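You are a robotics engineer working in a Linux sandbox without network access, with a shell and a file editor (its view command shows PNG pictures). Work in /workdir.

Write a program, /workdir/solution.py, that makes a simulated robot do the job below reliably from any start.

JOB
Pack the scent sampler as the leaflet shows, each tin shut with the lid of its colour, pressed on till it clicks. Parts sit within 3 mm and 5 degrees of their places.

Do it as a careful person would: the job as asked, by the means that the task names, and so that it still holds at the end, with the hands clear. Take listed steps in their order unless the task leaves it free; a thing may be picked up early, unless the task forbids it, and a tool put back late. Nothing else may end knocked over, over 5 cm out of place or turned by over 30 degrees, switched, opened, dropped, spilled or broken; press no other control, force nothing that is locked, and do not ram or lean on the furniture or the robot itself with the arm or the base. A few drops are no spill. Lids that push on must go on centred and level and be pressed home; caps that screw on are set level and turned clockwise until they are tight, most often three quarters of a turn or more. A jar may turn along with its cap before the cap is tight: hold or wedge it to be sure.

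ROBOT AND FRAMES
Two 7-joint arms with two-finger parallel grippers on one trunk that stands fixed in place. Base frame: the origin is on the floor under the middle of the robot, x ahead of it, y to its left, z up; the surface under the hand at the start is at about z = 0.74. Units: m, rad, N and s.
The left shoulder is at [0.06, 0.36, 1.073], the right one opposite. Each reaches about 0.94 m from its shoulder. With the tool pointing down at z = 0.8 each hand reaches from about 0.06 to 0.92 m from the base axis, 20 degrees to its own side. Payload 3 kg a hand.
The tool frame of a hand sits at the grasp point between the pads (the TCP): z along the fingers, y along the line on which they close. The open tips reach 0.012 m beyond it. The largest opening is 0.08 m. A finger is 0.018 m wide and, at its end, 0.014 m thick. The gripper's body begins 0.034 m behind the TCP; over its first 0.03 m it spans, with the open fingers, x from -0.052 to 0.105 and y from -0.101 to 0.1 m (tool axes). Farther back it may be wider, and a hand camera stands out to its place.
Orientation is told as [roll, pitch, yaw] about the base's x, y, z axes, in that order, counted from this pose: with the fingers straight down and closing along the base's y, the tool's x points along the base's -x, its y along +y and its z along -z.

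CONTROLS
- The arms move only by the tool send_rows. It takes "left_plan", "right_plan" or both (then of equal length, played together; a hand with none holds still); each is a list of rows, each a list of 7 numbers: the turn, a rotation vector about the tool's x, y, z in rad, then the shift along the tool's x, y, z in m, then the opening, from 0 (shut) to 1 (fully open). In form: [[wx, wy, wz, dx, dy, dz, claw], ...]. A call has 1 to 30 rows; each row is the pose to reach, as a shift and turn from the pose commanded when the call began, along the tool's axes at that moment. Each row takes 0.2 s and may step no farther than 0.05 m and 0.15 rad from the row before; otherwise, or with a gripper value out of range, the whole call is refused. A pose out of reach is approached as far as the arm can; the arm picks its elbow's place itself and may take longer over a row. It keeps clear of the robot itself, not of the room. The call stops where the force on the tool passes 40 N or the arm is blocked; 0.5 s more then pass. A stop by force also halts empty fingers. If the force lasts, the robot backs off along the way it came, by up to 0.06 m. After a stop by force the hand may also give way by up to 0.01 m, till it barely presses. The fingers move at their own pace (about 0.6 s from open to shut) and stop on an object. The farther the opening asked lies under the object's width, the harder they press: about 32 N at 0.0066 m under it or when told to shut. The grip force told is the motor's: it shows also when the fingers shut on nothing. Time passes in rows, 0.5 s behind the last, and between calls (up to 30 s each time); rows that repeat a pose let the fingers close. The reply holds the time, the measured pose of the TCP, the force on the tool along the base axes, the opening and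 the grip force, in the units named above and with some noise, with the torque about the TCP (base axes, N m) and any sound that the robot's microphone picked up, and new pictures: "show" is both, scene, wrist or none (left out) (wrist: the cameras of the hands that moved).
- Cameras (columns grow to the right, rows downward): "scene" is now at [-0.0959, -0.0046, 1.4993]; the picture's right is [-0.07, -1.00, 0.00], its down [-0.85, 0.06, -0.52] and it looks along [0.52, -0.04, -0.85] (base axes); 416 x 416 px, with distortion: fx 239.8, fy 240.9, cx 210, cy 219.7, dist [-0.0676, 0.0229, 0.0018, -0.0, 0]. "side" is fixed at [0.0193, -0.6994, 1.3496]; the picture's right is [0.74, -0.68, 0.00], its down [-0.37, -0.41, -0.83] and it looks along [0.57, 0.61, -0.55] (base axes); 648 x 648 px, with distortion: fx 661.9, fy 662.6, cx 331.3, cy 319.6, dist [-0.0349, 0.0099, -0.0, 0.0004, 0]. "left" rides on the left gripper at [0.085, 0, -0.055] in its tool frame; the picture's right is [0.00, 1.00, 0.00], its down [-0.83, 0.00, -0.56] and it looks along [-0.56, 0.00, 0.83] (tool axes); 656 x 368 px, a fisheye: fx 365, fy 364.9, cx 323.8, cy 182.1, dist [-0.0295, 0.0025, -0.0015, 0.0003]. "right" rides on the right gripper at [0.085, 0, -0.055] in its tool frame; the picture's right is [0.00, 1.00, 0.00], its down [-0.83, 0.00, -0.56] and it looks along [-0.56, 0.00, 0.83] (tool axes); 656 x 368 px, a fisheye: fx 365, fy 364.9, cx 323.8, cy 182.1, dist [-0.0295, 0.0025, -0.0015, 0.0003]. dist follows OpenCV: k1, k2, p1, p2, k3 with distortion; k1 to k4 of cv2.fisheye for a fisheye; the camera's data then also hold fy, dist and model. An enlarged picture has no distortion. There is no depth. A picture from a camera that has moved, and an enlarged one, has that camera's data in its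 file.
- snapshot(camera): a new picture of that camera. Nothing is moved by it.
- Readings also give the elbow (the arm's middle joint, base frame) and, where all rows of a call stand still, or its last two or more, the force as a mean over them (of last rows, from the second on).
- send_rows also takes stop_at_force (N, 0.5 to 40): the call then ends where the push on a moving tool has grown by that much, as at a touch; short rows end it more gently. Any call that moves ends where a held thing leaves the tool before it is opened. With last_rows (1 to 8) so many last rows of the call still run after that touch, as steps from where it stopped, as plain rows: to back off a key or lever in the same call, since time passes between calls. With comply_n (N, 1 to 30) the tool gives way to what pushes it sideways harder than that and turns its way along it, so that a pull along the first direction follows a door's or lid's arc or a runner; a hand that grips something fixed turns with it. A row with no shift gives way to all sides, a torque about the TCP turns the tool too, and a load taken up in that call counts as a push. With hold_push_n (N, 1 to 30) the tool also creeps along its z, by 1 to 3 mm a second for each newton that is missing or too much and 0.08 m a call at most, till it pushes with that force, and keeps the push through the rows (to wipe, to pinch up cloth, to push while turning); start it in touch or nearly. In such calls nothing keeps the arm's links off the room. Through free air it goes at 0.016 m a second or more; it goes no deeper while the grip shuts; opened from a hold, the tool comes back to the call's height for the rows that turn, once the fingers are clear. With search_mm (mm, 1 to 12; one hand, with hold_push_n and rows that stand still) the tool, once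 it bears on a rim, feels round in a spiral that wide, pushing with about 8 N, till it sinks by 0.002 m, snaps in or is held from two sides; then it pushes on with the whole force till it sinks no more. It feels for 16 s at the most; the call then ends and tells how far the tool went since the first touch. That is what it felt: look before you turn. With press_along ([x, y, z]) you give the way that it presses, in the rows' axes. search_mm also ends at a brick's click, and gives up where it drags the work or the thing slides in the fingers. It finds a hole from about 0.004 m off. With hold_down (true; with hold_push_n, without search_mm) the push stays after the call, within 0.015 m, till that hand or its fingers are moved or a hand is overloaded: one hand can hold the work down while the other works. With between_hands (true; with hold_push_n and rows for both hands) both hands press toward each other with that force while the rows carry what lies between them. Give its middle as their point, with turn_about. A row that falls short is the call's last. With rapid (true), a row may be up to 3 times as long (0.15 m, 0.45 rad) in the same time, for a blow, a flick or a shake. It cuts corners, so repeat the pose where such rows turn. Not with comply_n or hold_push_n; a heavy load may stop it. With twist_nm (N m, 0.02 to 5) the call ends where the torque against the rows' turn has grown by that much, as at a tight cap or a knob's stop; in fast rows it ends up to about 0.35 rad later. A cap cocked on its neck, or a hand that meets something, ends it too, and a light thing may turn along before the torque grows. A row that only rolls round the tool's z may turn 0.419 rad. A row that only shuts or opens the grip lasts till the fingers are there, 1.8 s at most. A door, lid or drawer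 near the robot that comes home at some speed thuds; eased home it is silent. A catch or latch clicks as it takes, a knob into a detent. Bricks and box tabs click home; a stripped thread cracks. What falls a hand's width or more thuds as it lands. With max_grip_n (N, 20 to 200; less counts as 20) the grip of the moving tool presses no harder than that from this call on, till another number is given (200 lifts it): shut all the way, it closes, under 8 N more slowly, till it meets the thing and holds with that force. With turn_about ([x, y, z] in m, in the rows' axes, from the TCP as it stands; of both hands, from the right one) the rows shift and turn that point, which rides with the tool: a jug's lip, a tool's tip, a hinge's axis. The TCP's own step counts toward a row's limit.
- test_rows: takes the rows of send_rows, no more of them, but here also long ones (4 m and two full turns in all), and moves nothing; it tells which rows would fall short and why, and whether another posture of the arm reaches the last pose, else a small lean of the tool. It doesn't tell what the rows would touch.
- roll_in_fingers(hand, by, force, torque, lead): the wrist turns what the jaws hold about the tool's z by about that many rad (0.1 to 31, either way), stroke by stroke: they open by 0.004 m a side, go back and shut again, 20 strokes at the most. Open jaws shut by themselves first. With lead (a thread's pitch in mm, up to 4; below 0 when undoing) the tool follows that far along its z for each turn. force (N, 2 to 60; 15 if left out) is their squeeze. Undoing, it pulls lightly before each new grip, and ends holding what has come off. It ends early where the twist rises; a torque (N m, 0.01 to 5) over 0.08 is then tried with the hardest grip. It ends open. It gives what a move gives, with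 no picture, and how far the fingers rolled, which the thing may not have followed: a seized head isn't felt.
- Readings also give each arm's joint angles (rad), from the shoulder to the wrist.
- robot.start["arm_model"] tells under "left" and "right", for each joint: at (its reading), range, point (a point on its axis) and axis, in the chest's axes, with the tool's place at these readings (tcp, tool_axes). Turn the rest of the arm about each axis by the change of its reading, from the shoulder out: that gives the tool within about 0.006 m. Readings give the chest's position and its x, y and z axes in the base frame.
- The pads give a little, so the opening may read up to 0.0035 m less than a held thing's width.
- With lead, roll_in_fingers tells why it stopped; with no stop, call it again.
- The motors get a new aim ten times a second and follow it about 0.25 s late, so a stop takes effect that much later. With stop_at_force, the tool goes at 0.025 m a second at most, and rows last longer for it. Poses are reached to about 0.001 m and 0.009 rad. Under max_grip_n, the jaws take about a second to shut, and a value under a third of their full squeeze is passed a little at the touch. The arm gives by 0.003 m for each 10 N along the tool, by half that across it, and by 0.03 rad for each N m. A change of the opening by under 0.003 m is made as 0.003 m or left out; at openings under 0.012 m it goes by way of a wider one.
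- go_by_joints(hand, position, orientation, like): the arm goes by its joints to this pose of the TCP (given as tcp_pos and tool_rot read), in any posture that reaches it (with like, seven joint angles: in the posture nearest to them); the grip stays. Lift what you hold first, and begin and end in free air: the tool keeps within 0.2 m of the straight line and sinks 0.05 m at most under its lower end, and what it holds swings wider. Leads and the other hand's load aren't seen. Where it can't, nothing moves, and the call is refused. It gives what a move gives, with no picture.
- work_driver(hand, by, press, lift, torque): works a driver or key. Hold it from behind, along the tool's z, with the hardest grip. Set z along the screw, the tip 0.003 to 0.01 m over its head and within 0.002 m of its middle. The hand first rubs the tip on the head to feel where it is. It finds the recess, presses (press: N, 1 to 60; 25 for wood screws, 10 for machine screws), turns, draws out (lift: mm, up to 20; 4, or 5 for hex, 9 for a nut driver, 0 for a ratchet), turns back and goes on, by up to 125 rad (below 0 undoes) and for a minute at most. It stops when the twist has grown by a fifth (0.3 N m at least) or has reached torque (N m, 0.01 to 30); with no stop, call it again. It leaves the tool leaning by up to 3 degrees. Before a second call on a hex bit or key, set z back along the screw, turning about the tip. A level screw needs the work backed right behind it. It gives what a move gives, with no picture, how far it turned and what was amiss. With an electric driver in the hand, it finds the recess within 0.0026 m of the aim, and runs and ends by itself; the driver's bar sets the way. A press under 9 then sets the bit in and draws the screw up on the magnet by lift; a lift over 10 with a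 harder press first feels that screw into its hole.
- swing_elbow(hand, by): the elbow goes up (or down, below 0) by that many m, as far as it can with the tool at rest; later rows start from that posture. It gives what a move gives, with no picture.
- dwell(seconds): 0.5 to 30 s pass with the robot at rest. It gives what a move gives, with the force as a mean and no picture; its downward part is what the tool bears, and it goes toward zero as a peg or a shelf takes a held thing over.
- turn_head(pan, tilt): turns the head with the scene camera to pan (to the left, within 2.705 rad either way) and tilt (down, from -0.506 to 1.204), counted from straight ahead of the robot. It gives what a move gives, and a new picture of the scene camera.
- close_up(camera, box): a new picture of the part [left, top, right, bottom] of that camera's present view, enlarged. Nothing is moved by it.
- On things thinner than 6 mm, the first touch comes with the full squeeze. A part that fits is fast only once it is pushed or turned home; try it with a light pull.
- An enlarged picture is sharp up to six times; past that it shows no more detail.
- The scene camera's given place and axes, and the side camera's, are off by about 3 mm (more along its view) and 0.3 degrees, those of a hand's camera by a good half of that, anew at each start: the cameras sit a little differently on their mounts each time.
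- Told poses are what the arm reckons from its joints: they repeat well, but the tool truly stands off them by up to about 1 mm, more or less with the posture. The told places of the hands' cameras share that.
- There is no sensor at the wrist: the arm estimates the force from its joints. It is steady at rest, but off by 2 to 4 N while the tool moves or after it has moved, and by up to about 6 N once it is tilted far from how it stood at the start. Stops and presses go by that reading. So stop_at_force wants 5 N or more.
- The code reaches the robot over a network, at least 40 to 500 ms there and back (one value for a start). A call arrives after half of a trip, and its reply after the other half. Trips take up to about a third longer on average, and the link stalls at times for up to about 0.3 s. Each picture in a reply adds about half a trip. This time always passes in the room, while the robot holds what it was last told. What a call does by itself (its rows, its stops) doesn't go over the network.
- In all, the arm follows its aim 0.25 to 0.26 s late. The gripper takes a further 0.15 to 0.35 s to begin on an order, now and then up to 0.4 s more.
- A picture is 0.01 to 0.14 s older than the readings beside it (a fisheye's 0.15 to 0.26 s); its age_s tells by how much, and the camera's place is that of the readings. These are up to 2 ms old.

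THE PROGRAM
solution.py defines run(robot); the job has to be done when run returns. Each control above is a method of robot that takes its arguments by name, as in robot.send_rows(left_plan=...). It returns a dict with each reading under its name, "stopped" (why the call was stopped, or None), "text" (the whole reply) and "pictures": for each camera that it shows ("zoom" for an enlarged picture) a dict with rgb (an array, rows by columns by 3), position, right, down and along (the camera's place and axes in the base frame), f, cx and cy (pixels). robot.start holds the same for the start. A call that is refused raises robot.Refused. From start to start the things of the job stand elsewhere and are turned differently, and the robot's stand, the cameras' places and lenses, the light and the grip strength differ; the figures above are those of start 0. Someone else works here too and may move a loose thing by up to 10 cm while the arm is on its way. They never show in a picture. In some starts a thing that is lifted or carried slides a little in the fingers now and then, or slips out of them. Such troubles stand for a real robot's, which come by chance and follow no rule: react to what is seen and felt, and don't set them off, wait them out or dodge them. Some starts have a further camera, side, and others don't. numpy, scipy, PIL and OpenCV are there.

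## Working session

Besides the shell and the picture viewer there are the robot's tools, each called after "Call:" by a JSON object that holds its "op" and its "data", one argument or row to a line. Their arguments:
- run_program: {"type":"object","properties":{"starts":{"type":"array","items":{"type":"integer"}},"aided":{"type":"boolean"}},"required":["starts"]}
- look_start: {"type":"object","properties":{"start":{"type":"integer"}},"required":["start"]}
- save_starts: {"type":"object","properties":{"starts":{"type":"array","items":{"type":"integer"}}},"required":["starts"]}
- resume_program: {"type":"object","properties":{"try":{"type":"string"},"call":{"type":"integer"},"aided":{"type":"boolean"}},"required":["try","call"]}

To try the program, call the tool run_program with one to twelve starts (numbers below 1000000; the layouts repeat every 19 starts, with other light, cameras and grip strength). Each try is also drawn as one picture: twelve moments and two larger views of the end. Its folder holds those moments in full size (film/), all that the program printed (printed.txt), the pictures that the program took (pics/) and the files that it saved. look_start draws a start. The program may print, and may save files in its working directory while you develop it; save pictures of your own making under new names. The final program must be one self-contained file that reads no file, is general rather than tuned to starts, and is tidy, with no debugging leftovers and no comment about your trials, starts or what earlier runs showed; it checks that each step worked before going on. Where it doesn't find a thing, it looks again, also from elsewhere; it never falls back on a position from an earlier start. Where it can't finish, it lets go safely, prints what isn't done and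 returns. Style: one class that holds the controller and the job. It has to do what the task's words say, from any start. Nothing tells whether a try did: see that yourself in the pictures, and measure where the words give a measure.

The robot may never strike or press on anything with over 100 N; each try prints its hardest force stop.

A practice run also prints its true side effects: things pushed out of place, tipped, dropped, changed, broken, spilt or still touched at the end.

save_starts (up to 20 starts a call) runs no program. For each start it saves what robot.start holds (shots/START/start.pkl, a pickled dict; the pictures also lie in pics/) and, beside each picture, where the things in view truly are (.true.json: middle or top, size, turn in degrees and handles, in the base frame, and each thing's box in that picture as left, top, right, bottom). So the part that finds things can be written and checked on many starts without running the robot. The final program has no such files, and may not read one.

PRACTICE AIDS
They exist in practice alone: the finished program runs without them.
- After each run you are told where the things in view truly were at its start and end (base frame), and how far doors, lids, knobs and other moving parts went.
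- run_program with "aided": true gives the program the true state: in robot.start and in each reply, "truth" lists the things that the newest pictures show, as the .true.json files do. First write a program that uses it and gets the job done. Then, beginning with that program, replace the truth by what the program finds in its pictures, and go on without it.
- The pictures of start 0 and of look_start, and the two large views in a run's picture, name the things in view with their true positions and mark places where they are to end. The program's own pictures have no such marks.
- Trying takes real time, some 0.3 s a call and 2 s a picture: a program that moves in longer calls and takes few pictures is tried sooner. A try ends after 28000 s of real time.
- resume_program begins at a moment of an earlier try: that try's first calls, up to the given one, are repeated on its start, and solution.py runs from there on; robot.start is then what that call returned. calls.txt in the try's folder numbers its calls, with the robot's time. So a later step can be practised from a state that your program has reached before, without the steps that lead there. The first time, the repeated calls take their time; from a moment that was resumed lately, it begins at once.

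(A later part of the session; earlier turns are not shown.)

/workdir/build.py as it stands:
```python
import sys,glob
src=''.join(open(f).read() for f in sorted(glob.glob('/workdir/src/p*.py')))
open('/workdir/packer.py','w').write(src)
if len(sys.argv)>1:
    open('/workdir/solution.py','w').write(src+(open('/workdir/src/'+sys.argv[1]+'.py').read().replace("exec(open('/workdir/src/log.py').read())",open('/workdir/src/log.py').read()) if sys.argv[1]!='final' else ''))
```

```bash
cd /workdir && sed -n 371,710p src/p6_job.py
```

```text
            self.carry(taker, self.poses[name] @ move.second.grasp @ self.frame(-distance * UP), rests=1)
            self.weigh_up([self.zoom(taker, self.outline_of(name))], taker)
        self.close_on(name, move.second, -0.03 * self.tool(taker)[:3, 2])
        self.withdraw(giver)

    def weigh_up(self, pictures, taker=None):
        """Measures how the held thing sits in the fingers.

        The pictures of a `taker`, who is about to take it over, tell where it is for that hand.
        """
        name, tool = self.held, self.tool(self.holder)
        shape, axes = self.shapes[name], self.tool(taker or self.holder)[:3, :3]
        swing = min(0.25, 0.01 / shape.radius)
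        spin = 0.008 if shape.period else 1e-6
        doubts = np.array([[1.5 * MM, 0.7 * MM, 0.3 * MM, 0.002, 0.003, spin],
                           [6 * MM, MM, 6 * MM, 0.01, swing, spin]])
        if taker:
            doubts[:, :3], doubts[:, 3:] = np.array([[2, 2, 0.7], [5, 5, 1]]) * MM, 0.01
        elif shape.slides and len(pictures) > 1:
            doubts[0] = [3 * MM, 0.7 * MM, 3 * MM, 0.002, 0.03, spin]
        elif shape.slides:
            doubts[1, 2:] = doubts[0, 2:]
        sighting = self.refit(name, self.poses[name], pictures, *doubts, axes=axes)
        if sighting.score < shape.sure - 0.1:
            raise Trouble(f"the {name} cannot be made out in the fingers")
        sunk = self.poses[name][2, 3] - sighting.pose[2, 3]
        self.poses[name] = self.shifted(sighting.pose, UP * sunk * (abs(sunk) < 2.5 * MM and not taker))
        self.grasp = np.linalg.inv(self.poses[name]) @ tool

    def side_view(self):
        """The other hand's picture of a held divider over the case, whose ends its own cannot see."""
        name, middle = self.held, self.place_of(self.held)
        hand, along = OTHER[self.holder], self.poses[name][:3, 0]
        if hand not in self.astir:
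            self.look_at(middle - 0.03 * UP, 0.28, middle + [along, -along, UP], [name])
        picture = self.zoom(hand, np.vstack([self.outline_of(name), self.outline_of("case")]))
        self.register(picture)
        return picture

    def align(self, seat):
        """Brings the held thing over its place, `seat` in the frame of what it goes on.

        Returns the tool pose that puts it there.
        """
        hand, name = self.holder, self.held
        base = PLAN[name][0]
        for _ in range(5):
            over = self.shifted(self.poses[base] @ seat @ self.grasp, UP * LOOKING_HEIGHT)
            if not self.solve(hand, self.shifted(over, -UP * LOOKING_HEIGHT)[None])[1][0]:
                break
            self.travel(hand, over)
            pictures = [self.glance(hand), self.zoom(hand, np.vstack(
                [self.outline_of(name), self.apply(self.poses[base] @ seat, self.shapes[name].corners)]))]
            if not self.shapes[name].slides:
                self.weigh_up(pictures[1:])
            if not (self.follow_case(pictures) and (base == "case" or self.follow(base, pictures))):
                self.find_case_again()
                continue
            if self.shapes[name].slides:
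                pictures.append(self.side_view())
                self.weigh_up(pictures[1:])
                if self.notch_votes(name, pictures[2]) < -0.7:
                    raise Trouble(f"the {name} is upside down")
            tool = self.poses[base] @ seat @ self.grasp
            if (np.linalg.norm(tool[:2, 3] - over[:2, 3]) < 5 * MM
                    and np.linalg.norm(self.turn_between(tool, over)) < 0.05):
                return tool
        raise Trouble(f"the {name} cannot be lined up with its place")

    def follow_case(self, pictures):
        """Measures the case in pictures from one place. Returns whether it is there."""
        return self.follow("case", pictures, 0.4)

    def register(self, picture, reach=2 * MM):
        """Corrects the camera's place in a picture, by about `reach`, from where the case shows.

        Returns whether the case showed well enough for that.
        """
        known = self.poses["case"]
        sighting = self.refit("case", known, [picture], [reach, reach, MM, 0.002, 0.002, 0.004],
                              np.array([2 * reach, 2 * reach, MM, 0.002, 0.002, 0.004]))
        good = sighting.score > 0.4 and sighting.count > 60
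        if good:
            self.displace(picture, known @ np.linalg.inv(sighting.pose))
        return good

    def reconcile(self, name, pictures):
        """Shifts pictures, no farther than an arm's place may be off, to agree on a thing."""
        pose, doubts = self.settled(name, self.poses[name]), self.level_doubts(name, 4 * MM, 5 * MM)
        places = np.array([self.refit(name, pose, [picture], *doubts).pose[:3, 3] for picture in pictures])
        for picture, step in zip(pictures, places.mean(0) - places):
            picture.position = picture.position + step / max(1, np.linalg.norm(step) / (1.4 * MM))

    def find_case_again(self):
        """Finds the case from higher up, with a thing still in hand."""
        hand = self.holder
        self.carry(hand, self.shifted(self.aims[hand], UP * max(0.02, 0.93 - self.aims[hand][2, 3])), rests=1)
        pictures = [self.glance(hand), self.zoom(hand, self.outline_of("case"))]
        sighting = self.seek("case", pictures, self.place_of("case")[:2], 0.13, ["upright"])
        if sighting.score < self.shapes["case"].sure - 0.05:
            raise Trouble("the case is not where it was")
        self.update("case", sighting.pose)

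    def set_down(self, tool):
        """Lowers the held thing till it rests, near `tool`. Returns how far short it stopped."""
        hand, hover = self.holder, self.shifted(tool, UP * self.shapes[self.held].hover)
        if self.aims[hand][2, 3] < hover[2, 3] or not self.carry(
                hand, self.shifted(tool, UP * (self.aims[hand][2, 3] - tool[2, 3] - 0.01)), hover, touch=8, rests=1):
            aim = self.nudged(self.aims[hand], (tool - self.tool(hand))[:3, 3],
                              self.turn_between(self.tool(hand), tool), np.zeros(3))
            self.carry(hand, self.shifted(aim, UP * (self.aims[hand][2, 3] - aim[2, 3] - 2 * MM)),
                       self.shifted(aim, -2.5 * MM * UP), touch=6, pace=3 * MM)
        return self.tool(hand)[2, 3] - tool[2, 3]

    def release(self, room):
        """Opens the fingers and draws them up."""
        hand, self.holder, self.held = self.holder, None, None
        self.move(hand, gap=self.opening(self.width, room))
        self.carry(hand, self.shifted(self.aims[hand], UP * 0.045), pace=0.015)

    def transfer(self, name):
        """Moves a thing to its place, or a step nearer."""
        move = self.route(name)
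        if not move:
            return self.drag(name)
        seat = np.linalg.inv(self.poses[PLAN[name][0]]) @ move.end
        way = self.grip(name, move.first)
        self.carry(self.holder, self.shifted(self.aims[self.holder], way * 0.012), pace=0.008)
        if move.second:
            self.hand_over(move)
        if move.final:
            self.insert(seat)
            self.release(move.room)
        else:
            self.lay_down(move.end, move.room)

    def lay_down(self, end, room):
        """Leaves the held thing at the pose `end` on the board."""
        name = self.held
        self.travel(self.holder, self.shifted(end @ self.grasp, UP * 0.04))
        if self.tilt(end) < 0.05:
            with suppress(Trouble):
                self.weigh_up([self.zoom(self.holder, self.outline_of(name))])
        self.set_down(end @ self.grasp)
        self.release(room)
        self.update(name, end)

    def insert(self, seat):
        """Sets the held thing into its place, measuring afresh each time that it catches."""
        name, shape = self.held, self.shapes[self.held]
        for trial in (0, 0, 1, -1):
            tool = self.align(seat)
            tool = self.shifted(tool, trial * MM * self.poses[name][:3, 0] * shape.slides)
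            if self.set_down(tool) < shape.proud:
                if not shape.slides:
                    return
                picture = self.side_view()
                sighting = self.refit(name, self.poses[name], [picture], np.array([MM] * 3 + [0.01] * 3),
                                      np.array([5 * MM, MM, 5 * MM, 0.01, 0.1, 0.01]), axes=self.poses[name][:3, :3])
                if self.tilt(sighting.pose) < 0.05:
                    return
            self.carry(self.holder, self.shifted(tool, UP * 0.045), pace=0.01)
        raise Trouble(f"the {name} does not go into its place")

    def fingertips(self, name, tops, shift=np.zeros(3)):
        """A hand and a tool pose that put the shut fingers on one of the `tops`, or None.

        They have room to move on by `shift` from there.
        """
        turns = self.frame(turn=(np.arange(12)[:, None] * np.pi / 6 + self.yaw(self.poses[name])) * UP)
        tools = np.concatenate([self.frame(top) @ turns @ hold.grasp for top in tops
                                for hold in self.holds((0, 0, 0), 0, LEANS, 12, 9)])
        for share in np.linspace(0, 1, 2 + int(np.linalg.norm(shift) / 0.02)):
            moved = self.shifted(tools, shift * share)
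            tools = tools[(self.clearance(moved, self.hand.body_skin) > 0.008) & (self.clearance(
                self.shifted(moved, 2 * MM * UP), self.hand_points(0)[::2], [name]) > MM)]
            if not len(tools):
                return None
        costs = np.array([np.maximum(self.awkwardness(hand, tools), self.awkwardness(hand, self.shifted(tools, shift)))
                          + (hand != self.working)
                          + 0.3 * np.arccos(np.clip(tools[:, :3, 0] @ self.aims[hand][:3, 0], -1, 1))
                          for hand in HANDS])
        which, best = np.unravel_index(np.argmin(costs), costs.shape)
        return (HANDS[which], tools[best]) if np.isfinite(costs[which, best]) else None

    def touch(self, hand, tool):
        """Sets the shut fingers down on something, at about this pose."""
        self.travel(hand, self.shifted(tool, UP * 0.025), 0.0, settle=False)
        self.clicks = 0
        self.carry(hand, self.shifted(tool, -0.004 * UP), touch=6, pace=3 * MM)

    def drag(self, name):
        """Slides a thing that no hand can grip into the open, with the shut fingers on it."""
        shape, pose = self.shapes[name], self.poses[name]
        middles = self.place_of(name) + np.outer([0, -0.3, 0.3, -0.6, 0.6], pose[:3, 0]) * shape.radius
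        cloud = self.apply(pose, self.skin(shape.solids, 3 * MM))
        tops = [(*middle[:2], cloud[np.linalg.norm((cloud - middle)[:, :2], axis=1) < 0.01, 2].max())
                for middle in middles[:5 if shape.slides else 1]]
        angles = self.yaw(pose) + np.arange(8) * np.pi / 4
        ways = np.column_stack([np.cos(angles), np.sin(angles), 0 * angles])
        for distance in (0.012, 0.025, 0.05, 0.08, 0.12):
            for shift in distance * ways[np.argsort(ways @ (pose[:3, 3] - MEETING_POINT))]:
                path = self.frame(np.outer(np.linspace(0.2, 1.1, 6), shift) + 2 * MM * UP) @ pose
                end = self.shifted(pose, shift * 0.8)
                plan = (self.clearance(path, shape.skin, [name], -np.inf).min() > 0
                        and any(np.isfinite(self.options(hand, name, end).cost).any() for hand in HANDS)
                        and self.fingertips(name, tops, shift))
                if plan:
                    hand, tool = plan
                    self.touch(hand, tool)
                    self.move(hand, self.shifted(self.aims[hand], shift), pace=5 * MM, hold_push_n=5,
                              press_along=(-tool[2, :3]).tolist())
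                    self.update(name, self.shifted(pose, shift))
                    return self.carry(hand, self.shifted(self.aims[hand], 0.05 * UP), pace=0.015)
        raise Trouble(f"no hand can get at the {name}")

    def press(self, name):
        """Presses a lid home with the shut fingers, harder and harder till it clicks."""
        top = self.apply(self.poses[name], np.array([[0, 0, self.shapes[name].height]]))[0]
        plan = self.fingertips(name, [top])
        if not plan:
            raise Trouble(f"no hand can press on the {name}")
        hand, tool = plan
        inward = self.unit((self.shoulders[hand] - top) * [1, 1, 0])
        way = self.unit(PRESS_SLANT * inward - UP)
        self.touch(hand, tool)
        for force in (18, 26, 30):
            if not self.clicks:
                self.move(hand, rests=8, hold_push_n=force, press_along=(way @ tool[:3, :3]).tolist())
        if not self.clicks:
            self.carry(hand, self.shifted(self.aims[hand], 3 * MM * way), touch=6, pace=MM)
        eased = self.shifted(self.aims[hand], -0.012 * way)
        self.move(hand, eased, pace=3 * MM)
        self.move(hand, self.shifted(eased, UP * 0.06), gap=WIDEST_GAP, rests=1)
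        if not self.clicks:
            raise Trouble(f"the {name} did not click")

    def centre_tin(self, lid):
        """Slides a shut tin by its lid to the middle of its cell."""
        picks = [self.options(hand, lid, self.poses[lid]) for hand in HANDS]
        move = self.best_move(lid, picks, picks, [0])
        if not np.isfinite(move.cost):
            raise Trouble(f"no hand can get at the {lid}")
        way = (self.goal(PLAN[lid][0]) - self.poses[lid])[:3, 3] * [1, 1, 0]
        self.grip(lid, move.first)
        self.carry(self.holder, self.shifted(self.aims[self.holder], way), touch=8, pace=MM, rests=1)
        self.release(move.room)

    def let_go(self):
        """Puts down what is held, on a free spot or where it came from, and parks the hands."""
        for hand in sorted(self.astir - {self.holder}):
            self.withdraw(hand)
        hand, name, self.working = self.holder, self.held, None
        if name:
            end = self.resting_place(name, hand, self.grasp, self.width, [np.eye(4), self.source])
            self.lay_down(self.source if end is None else end, 0.004)
            self.withdraw(hand)

    # ------------------------------------------------------------------ the job

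    def misfit(self, name):
        """How far a thing lies from its place: sideways, in height and in angle."""
        shape = self.shapes[name]
        offset = np.linalg.inv(self.goal(name)) @ self.poses[name]
        turn = self.wrap(self.yaw(offset), shape.period) if shape.period else 0.0
        return np.linalg.norm(offset[:2, 3]), abs(offset[2, 3]), max(abs(turn), self.tilt(offset))

    def is_in_place(self, name):
        sideways, height, angle = self.misfit(name)
        return sideways < self.shapes[name].play and height < 3 * MM and angle < 0.05

    def advance(self, name):
        """Looks at a part and does the next thing it needs. Returns whether it needed nothing."""
        pictures = self.locate(name)
        for other in sorted(self.lost):
            self.look_round(other)
        if name.endswith("lid") and name in self.packed:
            if self.is_in_place(PLAN[name][0]):
                return True
            self.centre_tin(name)
        elif not self.is_in_place(name):
            if name.endswith("tin") and name not in self.labelled and self.tilt(self.poses[name]) < 0.12:
                self.read_label(name, pictures)
            self.transfer(name)
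        elif name.endswith("lid"):
            self.press(name)
            self.packed.add(name)
        else:
            self.packed.add(name)
            return True
        return False

    def install(self, name):
        """Brings one part to its place and makes sure of it, starting afresh after any trouble."""
        self.setbacks = 0
        for _ in range(14):
            try:
                if self.advance(name):
                    return
            except (Trouble, self.robot.Refused) as trouble:
                print(f"Trying again: {trouble}")
                self.setbacks += 1
                self.rest()
        raise Trouble(f"the {name} could not be put in its place")

    def rest(self):
        """Lets go and parks the hands, with a few attempts if that is hindered."""
        for _ in range(3):
            with suppress(Trouble, self.robot.Refused):
                return self.let_go()

    def pack(self):
        for hand in HANDS:
            self.calibrate(hand)
        self.survey(["leaflet", "case", *PLAN])
        rack = [self.poses[name] for name in PLAN if name.endswith("divider")]
        self.poses["stand"] = self.frame(np.mean(rack, 0)[:3, 3] * [1, 1, 0] + UP * BOARD_TOP,
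                                         UP * self.yaw(rack[0]))
        self.board_outline = ConvexHull(np.vstack(
            [self.outline_of(name) if name in ("stand", "case") else self.place_of(name)[None]
             for name, pose in self.poses.items() if name != "leaflet" and self.tilt(pose) < 0.03])[:, :2]).equations
        for name in PLAN:
            self.install(name)

    def work(self):
        try:
            self.pack()
        except (Trouble, self.robot.Refused) as trouble:
            print(f"Stopped: {trouble}. Not done: "
                  + ", ".join(name for name in PLAN if name not in self.packed))
        self.rest()


def run(robot):
    Packer(robot).work()
```

```bash
cd /workdir && cat src/log.py src/drop.py dev.py sm.py t27.py ed.py; cat truth19.txt | head -30; ls runs | tail -20
```

```text
def _hook():
    import functools, pickle, time
    f=open('log.txt','w',buffering=1); depth=[0]; T={}; calls=[0]
    np.set_printoptions(precision=1,suppress=True,linewidth=200)
    import builtins
    def log(*a): builtins.print('%3d'%calls[0]+' '*depth[0],*a,file=f)
    NM={'case':'sampler case','cover':'case cover','first short divider':'short divider','second short divider':'short divider','leaflet':'sampler leaflet'}
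    def err(P,name,pose):
        ts=T.get(NM.get(name,name)); c=P.apply(pose,P.shapes[name].centre[None])[0]
        s='%s y%.1f t%.1f'%(c*1000,np.degrees(P.yaw(pose)),np.degrees(P.tilt(pose)))
        if ts:
            t=min(ts,key=lambda t:np.linalg.norm(c-t['centre']))
            s+=' |err %s y%.0f t%d'%((c-t['centre'])*1000,P.wrap(np.degrees(P.yaw(pose))-t['yaw'],np.degrees(P.shapes[name].period or 2*np.pi)),t['tilt'])
        return s
    def wrap(name,before=None,after=None):
        old=getattr(Packer,name)
        @functools.wraps(old)
        def new(P,*a,**k):
            if before: log(name,before(P,*a,**k)); depth[0]+=1
            try: r=old(P,*a,**k)
            except Exception as e:
                if before and not getattr(e,'seen',0): log('!!',name,repr(e)[:200]); e.seen=1
                raise
            finally:
                if before: depth[0]-=1
            if after:
                s=after(P,r,*a,**k)
                if s: log(name,s)
            return r
        setattr(Packer,name,new)
    def called(P,r,control,**k):
        calls[0]+=1; new={}
        for t in r.get('truth') or []: new.setdefault(t['name'],[]).append(t)
        T.update(new)
        if control in('snapshot','close_up'):
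            pickle.dump(dict(poses=P.poses,shifts=P.camera_errors,T=T,held=P.held,holder=P.holder,width=P.width,astir=P.astir,lost=P.lost,board=P.board_outline,labelled=P.labelled,cam=k.get('camera'),working=P.working,grasp=P.grasp,packed=P.packed,readings={a:v for a,v in P.readings.items() if a.startswith(('left_','right_'))},pic={k:{a:b for a,b in v.items() if a!='rgb'} for k,v in r['pictures'].items()}),open('st%03d.pkl'%calls[0],'wb'))
            return
        ex=[l for l in r['text'].split('\n') if not l.startswith(('t:','left','right','chest','head','stopped'))]
        if (r.get('stopped') and 'as was asked' not in r['stopped']) or ex or 'hold_push_n' in k:
            h=k.get('hand') or ('left' if 'left_plan' in k else 'right'); return '%s %s F%s %s'%((r.get('stopped') or '').replace('the force on the tool changed by as much as was asked','F').split('; the commanded')[0][:150],np.array(r[h+'_tcp_pos'])*1000,np.array(r[h+'_ft_force']),ex)
    wrap('call',None,called)
    wrap('notch_votes',None,lambda P,r,*a:'%.1f'%r)
    oldmove=Packer.move
    def move(P,hand,*poses,**k):
        try: return oldmove(P,hand,*poses,**k)
        except Shortfall:
            st=np.linalg.inv(P.aims[hand])@poses[-1]
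            try: tx=P.robot.test_rows(**{hand+'_plan':[[*Rotation.from_matrix(st[:3,:3]).as_rotvec(),*st[:3,3],1.0]]})['text']
            except Exception as e: tx=repr(e)
            log('SHORT',hand,P.tool(hand)[:3,3]*1000,'to',poses[-1][:3,3]*1000,np.round(P.joints(hand),1),tx[:300].replace('\n',' ')); calls[0]+=1; raise
    Packer.move=move
    first=lambda P,*a,**k:a[0] if a else ''
    for n in('install','look_round','survey','calibrate','press','centre_tin','let_go','find_case_again',): wrap(n,first)
    wrap('hand_over',lambda P,m:'%s'%(m.second.hand)); wrap('swing',None,lambda P,r,h,*a,**k:'%s %s %s'%(h,np.round(P.joints(h),1),P.tool(h)[:3,3]*1000))
    for n in('turn_over','bring_case_nearer','inspect','drag'):
        if hasattr(Packer,n): wrap(n,first)
    wrap('calibrate',None,lambda P,r,h:'%s'%(P.camera_errors[h][:3,3]*1000))
    wrap('refit',None,lambda P,r,n,*a,**k:'%s e%.2f p%.2f n%d %s'%(n,r.edges,r.paint,r.count,err(P,n,r.pose)))
    wrap('seek',None,lambda P,r,n,*a,**k:'%s s%.2f %s'%(n,r.score,err(P,n,r.pose) if r.score else ''))
    wrap('read_label',None,lambda P,r,n,*a:'%s %s'%(n in P.labelled,err(P,n,P.poses[n])))
    def tl(P,t): return '%s lean %.0f yaw %.0f'%(t[:3,3]*1000,180-np.degrees(P.tilt(t)),np.degrees(P.yaw(t@TOOL_DOWN)))
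    wrap('route',None,lambda P,r,n:r and '%s%s final=%s cost %.1f pick %s drop %s room %.1f %.1f'%(r.first.hand,'>'*bool(r.second),r.final,r.cost,tl(P,P.poses[n]@r.first.grasp),tl(P,r.end@(r.second or r.first).grasp),r.first.room*1000,r.room*1000))
    wrap('set_down',None,lambda P,r,t:'short by %.1f off %s turn %s'%(r*1000,(P.tool(P.holder)-t)[:2,3]*1000,np.degrees(P.turn_between(t,P.tool(P.holder)))))
    wrap('close_on',None,lambda P,r,n,m,s:'gap %.1f'%(P.gap(m.hand)*1000))

    wrap('is_in_place',None,lambda P,r,n:'%s %s'%(r,np.array(P.misfit(n))*1000) if P.misfit(n)[0]<0.03 else None)
    def end(P,r):
        pickle.dump(dict(poses=P.poses,packed=P.packed),open('end.pkl','wb')); return 't %.0f cpu %.0f'%(P.readings['t'],time.process_time())
    wrap('work',None,end)
    return log,wrap,T
_log,_wrap,_T=_hook()
def print(*a): _log('PRINT',*a)
exec(open('/workdir/src/log.py').read())
ONLY=list(PLAN)[:3]
DROP={n:1 for n in ONLY}
_i=Packer.install
def _inst(P,n):
    if n in ONLY: _i(P,n)
_a=Packer.advance
def _adv(P,n):
    if P.setbacks>4: raise KeyError(n)
    return _a(P,n)
Packer.advance=_adv
Packer.install=_inst
_c=Packer.carry
def _carry(P,hand,*poses,**k):
    n=P.held
    if n and hand==P.holder and DROP.get(n,0)>0 and np.linalg.norm((poses[-1]-P.aims[hand])[:2,3])>0.05:
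        DROP[n]-=1; rng=np.random.default_rng(int(P.robot.start['pictures']['left']['rgb'].sum())+len(P.packed))
        way=[P.aims[hand],*poses]; L=np.cumsum([0]+[np.linalg.norm((b-a)[:3,3]) for a,b in zip(way,way[1:])])
        s=rng.uniform(0.15,0.95)*L[-1]; i=np.searchsorted(L,s)
        P.move(hand,*poses[:i-1],P.between(way[i-1],way[i],(s-L[i-1])/(L[i]-L[i-1])))
        _log('DROP',n,P.tool(hand)[:3,3]*1000)
        P.move(hand,P.shifted(P.aims[hand],P.unit((way[i]-way[i-1])[:3,3])*0.04),gap=P.gap(hand)+0.012,pace=0.008); P.move(hand,gap=0.0); P.check_hold(None)
    return _c(P,hand,*poses,**k)
Packer.carry=_carry
import json,cv2,numpy as np,glob
from mont import mont
def load(path):
    path=path[:-4] if path.endswith('.png') else path
    p=json.load(open(path+'.json'))
    for k in('position','right','down','along','dist'):
        if k in p: p[k]=np.array(p[k],float)
    p['rgb']=cv2.imread(path+'.png')[:,:,::-1].copy()
    return p
def proj(p,X):
    d=np.asarray(X,float)-p['position']; x,y,z=d@p['right'],d@p['down'],d@p['along']
    fy=p.get('fy',p['f'])
    if p.get('model')=='fisheye':
        r=np.hypot(x,y)+1e-12; th=np.arctan2(r,z); k=p['dist']
        td=th*(1+k[0]*th**2+k[1]*th**4+k[2]*th**6+k[3]*th**8)
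        a,b=td*x/r,td*y/r
    else:
        a,b=x/z,y/z
        if p.get('model')=='radial':
            k=p['dist'];r2=a*a+b*b;s=1+k[0]*r2+k[1]*r2**2+k[4]*r2**3
            a,b=a*s+2*k[2]*a*b+k[3]*(r2+2*a*a),b*s+k[2]*(r2+2*b*b)+2*k[3]*a*b
    return np.stack([p['cx']+p['f']*a,p['cy']+fy*b],-1)
def ortho(p,O,U,V,ur,vr,res,grid=0.01,gain=1.0):
    us=np.arange(ur[0],ur[1],res);vs=np.arange(vr[0],vr[1],res)
    X=np.array(O)+us[None,:,None]*np.array(U)+vs[:,None,None]*np.array(V)
    m=proj(p,X).astype(np.float32)
    im=cv2.remap(p['rgb'],m[...,0],m[...,1],cv2.INTER_CUBIC)[:,:,::-1].copy()
    if gain!=1: im=(255*(im/255.)**(1/gain)).astype(np.uint8)
    if grid:
        for u in np.arange(np.ceil(ur[0]/grid),ur[1]/grid)*grid:
            x=int(round((u-ur[0])/res));cv2.line(im,(x,0),(x,8),(0,255,255),1);cv2.putText(im,'%d'%round(u*1000),(x-8,20),0,0.35,(0,255,255),1)
        for v in np.arange(np.ceil(vr[0]/grid),vr[1]/grid)*grid:
            y=int(round((v-vr[0])/res));cv2.line(im,(0,y),(8,y),(0,255,255),1);cv2.putText(im,'%d'%round(v*1000),(10,y+4),0,0.35,(0,255,255),1)
    return im
import pickle
from scipy.spatial.transform import Rotation as Rot
def truth(s):
    T={}
    for f in sorted(glob.glob(f'shots/{s}/pics/*.true.json')):
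        for t in json.load(open(f))['things']: T[(t['name'],tuple(t['centre']))]=t
    return list(T.values())
def tpose(t):
    a=np.radians(t['yaw']); M=np.eye(4); M[:3,:3]=Rot.from_rotvec([0,0,a]).as_matrix(); M[:3,3]=t['centre']; M[2,3]-=t['size'][2]/2
    if t['name']=='sampler case': M[:3,3]+=M[:3,1]*0.008
    return M
def mk():
    import packer
    P=packer.Packer.__new__(packer.Packer); P.random=np.random.default_rng(0); P.shapes=P.make_shapes(); return P
def draw(P,pic,items,scale=1,gain=1.3):
    im=(255*(pic.rgb[:,:,::-1]/255.)**(1/gain)).astype(np.uint8); im=cv2.resize(im,None,fx=scale,fy=scale,interpolation=cv2.INTER_CUBIC)
    for it in items:
        sh,pose=it[:2]; ch=P.visible_edges(sh,pose,pic,it[2] if len(it)>2 else [])
        for u,v in P.project(pic,P.apply(pose,sh.points[ch].astype(float))):
            cv2.circle(im,(int(((u+.5)*scale-.5)*16),int(((v+.5)*scale-.5)*16)),18,(255,255,0),-1,cv2.LINE_AA,4)
    return im
from types import SimpleNamespace as NS
def mk(s=0):
    import packer
    return packer.Packer(NS(start=pickle.load(open(f'shots/{s}/start.pkl','rb'))))
def state(run,call):
    """Packer + picture as they were at a picture call of a logged run"""
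    import packer
    s=pickle.load(open(f'runs/{run}/st%03d.pkl'%call,'rb')); P=mk(int(run.split('start')[1])%19)
    P.poses,P.camera_errors,P.held,P.grasp,P.packed,P.T=s['poses'],s['shifts'],s['held'],s['grasp'],s['packed'],s['T']; P.readings={**P.readings,**s['readings']}
    P.camera_errors={h:(e if e.ndim==2 else padcal(run,h)) for h,e in P.camera_errors.items()}
    (cam,meta),=s['pic'].items()
    sts=sorted(glob.glob(f'runs/{run}/st*.pkl')); fs=[f for f in sorted(glob.glob(f'runs/{run}/pics/*.png'),key=lambda f:int(f.split('/')[-1].split('_')[0])) if '/000_' not in f]
    f=fs[sts.index(f'runs/{run}/st%03d.pkl'%call)]; raw=dict(meta,rgb=cv2.imread(f)[:,:,::-1].copy())
    P.holder,P.width,P.astir,P.lost,P.board_outline,P.labelled=s.get('holder'),s.get('width'),s.get('astir',set()),s.get('lost',set()),s.get('board'),s.get('labelled',set())
    hand=min(('left','right'),key=lambda h:np.linalg.norm(P.tool(h)[:3,3]-raw['position'])); P.working=s.get('working') or hand
    return P,P.taken_by(hand,raw)
def calls(run): return [int(f.split('st')[-1][:-4]) for f in sorted(glob.glob(f'runs/{run}/st*.pkl'))]
def marks(P,pic,sh,pose,scr=(),scale=1,gain=1.3,im=None):
    """samples coloured by clarity: green good, red bad"""
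    if im is None: im=cv2.resize((255*(pic.rgb[:,:,::-1]/255.)**(1/gain)).astype(np.uint8),None,fx=scale,fy=scale,interpolation=cv2.INTER_CUBIC)
    ch=P.visible_edges(sh,pose,pic,scr); c=P.edge_offsets(sh,pose,pic,ch,0.00045)[2]
    for (u,v),k in zip(P.project(pic,P.apply(pose,sh.points[ch].astype(float))),c):
        cv2.circle(im,(int(((u+.5)*scale-.5)*16),int(((v+.5)*scale-.5)*16)),24,(0,int(255*k),int(255*(1-k))),-1,cv2.LINE_AA,4)
    return im

_pc={}
def padcal(run,h):
    if (run,h) not in _pc:
        _pc[run,h]=np.eye(4); o=[k for k in('left','right') if k!=h][0]; had=(run,o) in _pc; _pc.setdefault((run,o),np.eye(4))
        P,pic=state(run,calls(run)[0 if h=='left' else 2]); P.glance=lambda h:pic; P.calibrate(h); _pc[run,h]=P.camera_errors[h]
        if not had: del _pc[run,o]
    return _pc[run,h]
"""sm.py run... : compact summary of logs; final errors from truth"""
import sys,re,glob
for pat in sys.argv[1:]:
  for run in sorted(glob.glob('runs/'+pat)):
    out=[]
    for l in open(run+'/log.txt'):
        w=l.split(); c,k=w[0],w[1]
        if k=='install' : out.append('| %s %s'%(c,w[2][:2]+w[-1][0]))
        elif k=='set_down': out.append('%.0f'%float(w[4]))
        elif k=='hand_over': pass
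        elif k=='is_in_place' and w[2]=='False': out.append('NOT'+re.sub(r'\s+',' ',' '.join(w[3:])))
        elif k=='route': out.append(w[2][0].upper()+'>'*('>' in w[2])+'-stage'*('final=False' in l))
        elif k in('look_round','centre_tin','level_slat','find_case_again','hand_over','drag') or k=='survey' and c!='2': out.append('%s@%s'%(k,c))
        elif k=='PRINT': out.append('[%s %s]'%(c,' '.join(w[4 if w[2]=='Trying' else 2:])[:60]))
        elif k in('DROP','SHORT'): out.append(k+'@'+c)
        elif k=='seek' and int(c)>15 and 'err' in l and float(re.findall(r' s([\d.]+) ',l)[0])>.5: out.append('<%s%s %s>'%(w[2][:2],re.findall(r' s0?([\d.]+) ',l)[0],re.findall(r' (t[\d]+)',l)[0]+'/'+w[-1]))
        elif k=='!!': out.append('!!%s %s'%(c,' '.join(w[3:])[8:70]))
        elif k=='call' and 'heard' in l: out.append(re.findall(r"heard: ([^']*)",l)[0])
        elif k=='work': out.append(' '.join(w[1:]))
    print(run[5:],' '.join(out))
from dev import *
import sys,time
for run,c in(('021_start21',45),('021_start22',42)):
    P,pic=state(run,c); n='long divider'; t0=time.time()
    P.touch=lambda h,t:print(h,np.round(t[:3,3],3),np.round(t[:3,2],2),np.round(t[:3,0],2)); P.move=lambda *a,**k:None; P.carry=P.move
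    q=P.place_of(n); print(P.route(n)); P.drag(n); print(q,P.place_of(n),time.time()-t0); print(P.route(n))
import glob
def rep(a,b,count=1):
    hits=[f for f in glob.glob('/workdir/src/p*.py') if a in open(f).read()]
    assert len(hits)==1,(a,hits); s=open(hits[0]).read(); assert s.count(a)==count,(a,s.count(a)); open(hits[0],'w').write(s.replace(a,b))
def span(a,b,new):
    """replace from the start of text a up to the start of text b (or end of file if b is None)"""
    hits=[f for f in glob.glob('/workdir/src/p*.py') if a in open(f).read()]
    assert len(hits)==1,(a,hits); s=open(hits[0]).read(); i=s.index(a); j=s.index(b,i+1) if b else len(s); open(hits[0],'w').write(s[:i]+new+s[j:])
def method(name,new):
    """replace a whole method (decorators are kept)"""
    import re
    a='    def %s('%name; hits=[f for f in glob.glob('/workdir/src/p*.py') if a in open(f).read()]
    assert len(hits)==1,(a,hits); s=open(hits[0]).read(); i=s.index(a); m=re.search(r'\n\n(    def |    @|    # ---|\ndef )',s[i:])
    j=i+m.start()+1 if m else len(s); open(hits[0],'w').write(s[:i]+new+(s[j:] if new else s[j+1:]))
==  0 ['scene', 'left', 'right', 'side']
   case cover [0.62, -0.312, 0.787] [0.194, 0.136, 0.071] 80.0 0 [0.752, 0.823]
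   green lid [0.433, 0.258, 0.757] [0.053, 0.053, 0.01] -90.0 0 [0.752, 0.762]
   green tin [0.538, 0.168, 0.77] [0.048, 0.048, 0.036] -90.0 0 [0.752, 0.788]
   long divider [0.493, -0.362, 0.769] [0.176, 0.004, 0.022] -90.0 0 [0.758, 0.78]
   match pot [0.486, 0.077, 0.772] [0.045, 0.045, 0.04] 1.0 0 [0.752, 0.792]
   orange lid [0.433, 0.003, 0.757] [0.053, 0.053, 0.01] -90.0 0 [0.752, 0.762]
   orange tin [0.645, 0.267, 0.77] [0.048, 0.048, 0.036] -14.0 0 [0.752, 0.788]
   pink lid [0.39, 0.08, 0.757] [0.053, 0.053, 0.01] 139.0 0 [0.752, 0.762]
   pink tin [0.512, 0.251, 0.77] [0.048, 0.048, 0.036] -113.0 0 [0.752, 0.788]
   purple lid [0.433, 0.173, 0.757] [0.053, 0.053, 0.01] -90.0 0 [0.752, 0.762]
   purple tin [0.641, 0.181, 0.77] [0.048, 0.048, 0.036] 151.0 0 [0.752, 0.788]
   sampler board [0.533, -0.092, 0.746] [0.8, 0.33, 0.012] -90.0 0 [0.74, 0.752]
   sampler case [0.565, -0.092, 0.767] [0.2, 0.158, 0.03] -90.0 0 [0.752, 0.782]
   short divider [0.413, -0.362, 0.769] [0.118, 0.004, 0.022] -90.0 0 [0.758, 0.78]
   short divider [0.453, -0.362, 0.769] [0.118, 0.004, 0.022] -90.0 0 [0.758, 0.78]
   snuffer bell [0.603, 0.062, 0.772] [0.045, 0.045, 0.04] 163.0 0 [0.752, 0.792]
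==  1 ['scene', 'left', 'right', 'side']
   case cover [0.733, -0.386, 0.785] [0.194, 0.136, 0.071] 102.0 5 [0.74, 0.83]
   divider stand [0.503, -0.312, 0.758] [0.09, 0.11, 0.013] -90.0 0 [0.752, 0.765]
   green lid [0.483, 0.308, 0.757] [0.053, 0.053, 0.01] -90.0 0 [0.752, 0.762]
   green tin [0.588, 0.218, 0.77] [0.048, 0.048, 0.036] -90.0 0 [0.752, 0.788]
   long divider [0.543, -0.312, 0.769] [0.176, 0.004, 0.022] -90.0 0 [0.758, 0.78]
   match pot [0.62, 0.117, 0.772] [0.045, 0.045, 0.04] -88.0 0 [0.752, 0.792]
   orange lid [0.523, 0.054, 0.757] [0.053, 0.053, 0.01] 156.0 0 [0.752, 0.762]
   orange tin [0.694, 0.305, 0.77] [0.048, 0.048, 0.036] 134.0 0 [0.752, 0.788]
   pink lid [0.526, 0.138, 0.757] [0.053, 0.053, 0.01] -90.0 0 [0.752, 0.762]
   pink tin [0.588, 0.303, 0.77] [0.048, 0.048, 0.036] -90.0 0 [0.752, 0.788]
   purple lid [0.483, 0.223, 0.757] [0.053, 0.053, 0.01] -90.0 0 [0.752, 0.762]
   purple tin [0.691, 0.218, 0.77] [0.048, 0.048, 0.036] -94.0 0 [0.752, 0.788]
016_start20
016_start21
016_start22
016_start25
017_start21
017_start23
017_start24
017_start25
018_start27
018_start28
018_start29
019_start27
019_start28
019_start29
020_start19
020_start20
021_start19
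021_start21
021_start22
021_start25
```

```bash
cd /workdir && python build.py log && python -c "import solution" && echo ok
```

```text
ok
```

Call:
{"op": "run_program", "data": {
  "starts": [38,39,43,44],
  "aided": true
}}

```text
start 38: the program ran to its end; ended at 159 s after 36 calls; force stops 0; side effects: none; picture: runs/022_start38/film.png
truly, at the start (base frame, m): sampler case middle [0.565, -0.092, 0.767], turned -90.0 degrees; long divider middle [0.493, -0.362, 0.769], turned -90.0 degrees; short divider middle [0.413, -0.362, 0.769], turned -90.0 degrees; short divider middle [0.453, -0.362, 0.769], turned -90.0 degrees; pink tin middle [0.512, 0.251, 0.77], turned -113.0 degrees; green tin middle [0.538, 0.168, 0.77], turned -90.0 degrees; orange tin middle [0.645, 0.267, 0.77], turned -14.0 degrees; purple tin middle [0.641, 0.181, 0.77], turned 151.0 degrees; match pot middle [0.486, 0.077, 0.772], turned 1.0 degrees; snuffer bell middle [0.603, 0.062, 0.772], turned 163.0 degrees; case cover middle [0.62, -0.312, 0.787], turned 80.0 degrees; pink lid middle [0.39, 0.08, 0.757], turned 139.0 degrees; green lid middle [0.433, 0.258, 0.757], turned -90.0 degrees; orange lid middle [0.433, 0.003, 0.757], turned -90.0 degrees; purple lid middle [0.433, 0.173, 0.757], turned -90.0 degrees; divider stand middle [0.453, -0.362, 0.758], turned -90.0 degrees
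truly, at the end (base frame, m): sampler case middle [0.565, -0.092, 0.767], turned -90.0 degrees; long divider middle [0.493, -0.362, 0.769], turned -90.0 degrees; short divider middle [0.413, -0.362, 0.769], turned -90.0 degrees; short divider middle [0.453, -0.362, 0.769], turned -90.0 degrees; pink tin middle [0.512, 0.251, 0.77], turned -113.0 degrees; green tin middle [0.538, 0.168, 0.77], turned -90.0 degrees; orange tin middle [0.645, 0.267, 0.77], turned -14.0 degrees; purple tin middle [0.641, 0.181, 0.77], turned 151.0 degrees; match pot middle [0.486, 0.077, 0.772], turned 1.0 degrees; snuffer bell middle [0.603, 0.062, 0.772], turned 163.0 degrees; case cover middle [0.62, -0.312, 0.787], turned 80.0 degrees; pink lid middle [0.39, 0.08, 0.757], turned 139.0 degrees; green lid middle [0.433, 0.258, 0.757], turned -90.0 degrees; orange lid middle [0.433, 0.003, 0.757], turned -90.0 degrees; purple lid middle [0.433, 0.173, 0.757], turned -90.0 degrees; divider stand middle [0.453, -0.362, 0.758], turned -90.0 degrees

start 39: the program ran to its end; ended at 1027 s after 512 calls; force stops 0; side effects: none; picture: runs/022_start39/film.png
truly, at the start (base frame, m): sampler case middle [0.571, -0.076, 0.767], turned -180.0 degrees; long divider middle [0.543, -0.312, 0.769], turned -90.0 degrees; short divider middle [0.463, -0.312, 0.769], turned -90.0 degrees; short divider middle [0.503, -0.312, 0.769], turned -90.0 degrees; pink tin middle [0.588, 0.303, 0.77], turned -90.0 degrees; green tin middle [0.588, 0.218, 0.77], turned -90.0 degrees; orange tin middle [0.694, 0.305, 0.77], turned 134.0 degrees; purple tin middle [0.691, 0.218, 0.77], turned -94.0 degrees; match pot middle [0.62, 0.117, 0.772], turned -88.0 degrees; snuffer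 bell middle [0.711, 0.111, 0.772], turned 176.0 degrees; case cover middle [0.733, -0.387, 0.785], turned 102.0 degrees; pink lid middle [0.526, 0.138, 0.757], turned -90.0 degrees; green lid middle [0.483, 0.308, 0.757], turned -90.0 degrees; orange lid middle [0.523, 0.054, 0.757], turned 156.0 degrees; purple lid middle [0.483, 0.223, 0.757], turned -90.0 degrees; sampler board middle [0.583, -0.042, 0.746], turned -90.0 degrees
truly, at the end (base frame, m): sampler case middle [0.571, -0.076, 0.767], turned -180.0 degrees; long divider middle [0.571, -0.085, 0.771], turned -180.0 degrees; short divider middle [0.601, -0.085, 0.771], turned -90.0 degrees; short divider middle [0.543, -0.085, 0.771], turned -90.0 degrees; pink tin middle [0.628, -0.055, 0.778], turned -179.0 degrees; green tin middle [0.513, -0.055, 0.778], turned -178.0 degrees; orange tin middle [0.513, -0.114, 0.778], turned -178.0 degrees; purple tin middle [0.628, -0.113, 0.778], turned -179.0 degrees; match pot middle [0.571, -0.056, 0.78], turned -92.0 degrees; snuffer bell middle [0.571, -0.114, 0.78], turned 175.0 degrees; case cover middle [0.571, -0.085, 0.795], turned -180.0 degrees; pink lid middle [0.628, -0.055, 0.794], turned -90.0 degrees; green lid middle [0.513, -0.055, 0.794], turned -104.0 degrees; orange lid middle [0.513, -0.114, 0.794], turned 155.0 degrees; purple lid middle [0.628, -0.113, 0.794], turned -91.0 degrees; divider stand middle [0.5, -0.312, 0.758], turned -90.0 degrees

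start 43: the program ran to its end; ended at 1134 s after 505 calls; force stops 0; side effects: none; picture: runs/022_start43/film.png
truly, at the start (base frame, m): sampler case middle [0.565, -0.092, 0.767], turned -90.0 degrees; long divider middle [0.493, -0.362, 0.769], turned -90.0 degrees; short divider middle [0.413, -0.362, 0.769], turned -90.0 degrees; short divider middle [0.453, -0.362, 0.769], turned -90.0 degrees; pink tin middle [0.714, 0.269, 0.765], turned -106.0 degrees; green tin middle [0.547, 0.152, 0.77], turned -76.0 degrees; orange tin middle [0.628, 0.253, 0.77], turned -90.0 degrees; purple tin middle [0.67, 0.054, 0.77], turned 136.0 degrees; match pot middle [0.543, 0.243, 0.772], turned -26.0 degrees; snuffer bell middle [0.584, 0.081, 0.772], turned -169.0 degrees; case cover middle [0.608, -0.372, 0.787], turned -90.0 degrees; pink lid middle [0.433, 0.088, 0.757], turned -90.0 degrees; green lid middle [0.398, 0.25, 0.757], turned 123.0 degrees; orange lid middle [0.433, 0.003, 0.757], turned -90.0 degrees; purple lid middle [0.433, 0.173, 0.757], turned -90.0 degrees; sampler leaflet middle [0.82, -0.092, 0.873], turned -89.0 degrees
truly, at the end (base frame, m): sampler case middle [0.565, -0.092, 0.767], turned -90.0 degrees; long divider middle [0.573, -0.092, 0.771], turned -90.0 degrees; short divider middle [0.574, -0.121, 0.771], turned 0.0 degrees; short divider middle [0.574, -0.063, 0.771], turned 0.0 degrees; pink tin middle [0.544, -0.035, 0.778], turned -90.0 degrees; green tin middle [0.544, -0.15, 0.778], turned -92.0 degrees; orange tin middle [0.602, -0.151, 0.778], turned -90.0 degrees; purple tin middle [0.603, -0.035, 0.778], turned -89.0 degrees; match pot middle [0.544, -0.093, 0.78], turned -37.0 degrees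; snuffer bell middle [0.601, -0.093, 0.78], turned -168.0 degrees; case cover middle [0.573, -0.091, 0.795], turned -90.0 degrees; pink lid middle [0.544, -0.035, 0.794], turned -105.0 degrees; green lid middle [0.544, -0.15, 0.794], turned 126.0 degrees; orange lid middle [0.602, -0.151, 0.794], turned -87.0 degrees; purple lid middle [0.603, -0.035, 0.794], turned -90.0 degrees; divider stand middle [0.452, -0.362, 0.758], turned -90.0 degrees

start 44: the program ran to its end; ended at 1026 s after 516 calls; force stops 0; side effects: none; picture: runs/022_start44/film.png
truly, at the start (base frame, m): sampler case middle [0.746, -0.177, 0.767], turned -89.0 degrees; long divider middle [0.643, -0.462, 0.769], turned -90.0 degrees; short divider middle [0.563, -0.462, 0.769], turned -90.0 degrees; short divider middle [0.603, -0.462, 0.769], turned -90.0 degrees; pink tin middle [0.688, 0.153, 0.77], turned -90.0 degrees; green tin middle [0.688, 0.068, 0.77], turned -90.0 degrees; orange tin middle [0.816, 0.153, 0.77], turned -44.0 degrees; purple tin middle [0.807, 0.05, 0.77], turned 8.0 degrees; match pot middle [0.688, -0.022, 0.772], turned -90.0 degrees; snuffer bell middle [0.778, -0.022, 0.772], turned -90.0 degrees; case cover middle [0.758, -0.472, 0.787], turned -90.0 degrees; pink lid middle [0.583, -0.012, 0.757], turned -90.0 degrees; green lid middle [0.583, 0.158, 0.757], turned -90.0 degrees; orange lid middle [0.541, -0.093, 0.757], turned -4.0 degrees; purple lid middle [0.607, 0.069, 0.757], turned -26.0 degrees; divider stand middle [0.603, -0.462, 0.758], turned -90.0 degrees
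truly, at the end (base frame, m): sampler case middle [0.747, -0.177, 0.767], turned -89.0 degrees; long divider middle [0.755, -0.178, 0.771], turned -89.0 degrees; short divider middle [0.755, -0.149, 0.771], turned 1.0 degrees; short divider middle [0.755, -0.207, 0.771], turned 1.0 degrees; pink tin middle [0.723, -0.12, 0.778], turned -92.0 degrees; green tin middle [0.725, -0.236, 0.778], turned -89.0 degrees; orange tin middle [0.784, -0.235, 0.778], turned -90.0 degrees; purple tin middle [0.783, -0.12, 0.778], turned -91.0 degrees; match pot middle [0.726, -0.179, 0.78], turned -88.0 degrees; snuffer bell middle [0.784, -0.178, 0.78], turned -89.0 degrees; case cover middle [0.755, -0.178, 0.795], turned -89.0 degrees; pink lid middle [0.723, -0.12, 0.794], turned -88.0 degrees; green lid middle [0.725, -0.236, 0.794], turned -88.0 degrees; orange lid middle [0.784, -0.235, 0.794], turned -5.0 degrees; purple lid middle [0.783, -0.12, 0.794], turned -28.0 degrees; divider stand middle [0.6, -0.462, 0.758], turned -90.0 degrees
```

```bash
cd /workdir && python sm.py '022*'; cat runs/022_start38/log.txt | cut -c1-200 | head -70
```

```text
022_start38 <lo.75 t53/t0> !!35 'not found: first short divider, second short divider') [35 Stopped: not found: first short divider, second short divide] work t 159 cpu 156
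022_start39 | 11 lod R [23 the long divider slipped out] look_round@25 <lo.83 t8/t8> R -1 | 62 fid R -0 | 93 sed R -0 | 124 put L 0 | 153 ort L -0 | 179 grt L 0 | 205 pit L 0 | 232 pul L 1 snap | 271 orl L 1 snap | 310 grl L 1 snap | 348 pil L 1 snap | 385 map L -0 | 411 snb L 0 | 437 coc R 33 33 33 33 [472 the cover does not go into its place] !!475 'the cover slipped out') look_round@478 <co.77 t0/t0> R 1 work t 1026 cpu 132
022_start43 | 11 lod R -0 | 42 fid R SHORT@62 -0 | 77 sed R -1 | 112 put R 0 | 139 ort L -0 | 166 grt L 2 | 192 pit L-stage [206 the pink tin slipped out] look_round@209 <pi.87 t0/t0> L -0 | 240 pul L 1 snap | 278 orl L 1 snap | 315 grl L 1 snap | 354 pil L [368 the pink lid slipped out] look_round@371 <pi.87 t0/t0> R 1 snap | 416 map L 0 | 445 snb L -0 | 471 coc R -0 work t 1134 cpu 121
022_start44 | 11 lod R 21 -0 | 49 fid R 21 -0 | 89 sed look_round@96 <se.81 t0/t0> R 0 | 135 put L-stage -0 R -0 | 182 ort L-stage 0 R -0 | 231 grt R 0 | 256 pit L -0 | 285 pul R 1 snap | 321 orl R 1 snap | 359 grl R 1 snap | 398 pil R 1 snap | 435 map R 0 | 461 snb R 0 | 487 coc R 0 work t 1026 cpu 135
  0 calibrate left
  1 calibrate [-1.7  1.2 -0.7]
  1 calibrate right
  2 calibrate [-1.2  3.  -0.1]
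  2 survey ['leaflet', 'case', 'long divider', 'first short divider', 'second short divider', 'purple tin', 'orange tin', 'green tin', 'pink tin', 'purple lid', 'orange lid', 'green lid', 'pink lid', 
 11  seek leaflet s0.76 [ 832.7 -172.8  872.8] y-85.6 t0.0
 11  seek case s0.72 [562.9 -91.7 767. ] y-90.5 t0.0 |err [-2.1  0.3  0. ] y-0 t0
 11  seek long divider s0.54 [ 719.9 -233.3  785.9] y95.2 t27.0 |err [226.9 128.7  16.9] y5 t0
 11  seek first short divider s0.54 [ 720.1 -246.6  787.3] y94.6 t25.8 |err [267.1 115.4  18.3] y5 t0
 11  seek second short divider s0.58 [ 722.1 -238.8  782.8] y94.2 t28.3 |err [269.1 123.2  13.8] y4 t0
 11  seek purple tin s0.71 [639.3 180.2 770. ] y-2.9 t0.0 |err [-1.7 -0.8 -0. ] y-154 t0
 11  seek orange tin s0.77 [642.7 266.  770. ] y0.4 t0.0 |err [-2.3 -1.  -0. ] y14 t0
 11  seek green tin s0.70 [537.1 167.  770. ] y-2.6 t0.0 |err [-0.9 -1.  -0. ] y87 t0
 11  seek pink tin s0.79 [510.6 250.3 770. ] y-1.6 t0.0 |err [-1.4 -0.7 -0. ] y111 t0
 11  seek purple lid s0.80 [431.3 173.  757.2] y-0.8 t0.0 |err [-1.7 -0.   0.2] y89 t0
 11  seek orange lid s0.83 [430.2   2.4 757.2] y0.9 t0.0 |err [-2.8 -0.6  0.2] y91 t0
 11  seek green lid s0.84 [433.  256.9 757.2] y-1.5 t0.0 |err [-0.  -1.1  0.2] y89 t0
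 11  seek pink lid s0.81 [387.4  79.9 757.2] y0.3 t0.0 |err [-2.6 -0.1  0.2] y-139 t0
 11  seek match pot s0.77 [485.3  78.9 772. ] y3.4 t0.0 |err [-0.7  1.9  0. ] y2 t0
 11  seek snuffer bell s0.74 [600.5  60.9 772. ] y0.5 t0.0 |err [-2.5 -1.1  0. ] y-162 t0
 11  seek cover s0.77 [ 618.5 -312.2  787.5] y79.9 t0.0 |err [-1.5 -0.2  0.5] y-0 t0
 22  seek long divider s0.75 [ 753.5 -263.9  749.2] y93.8 t53.7 |err [260.5  98.1 -19.8] y4 t0
 22  seek first short divider s0.46 [ 745.9 -331.7  762.2] y102.2 t29.7 |err [292.9  30.3  -6.8] y12 t0
 22  seek second short divider s0.48 [ 741.9 -325.5  771.6] y102.7 t29.9 |err [288.9  36.5   2.6] y13 t0
 35  seek first short divider s0.43 [696.2 -94.2 763. ] y91.2 t0.0 |err [243.2 267.8  -6. ] y1 t0
 35  seek second short divider s0.43 [ 700.7 -170.1  765.2] y91.3 t27.1 |err [247.7 191.9  -3.8] y1 t0
 35  !! survey Trouble('not found: first short divider, second short divider')
 35 PRINT Stopped: not found: first short divider, second short divider. Not done: long divider, first short divider, second short divider, purple tin, orange tin, green tin, pink tin, purple lid, ora
 35 let_go 
 36 work t 159 cpu 156
```

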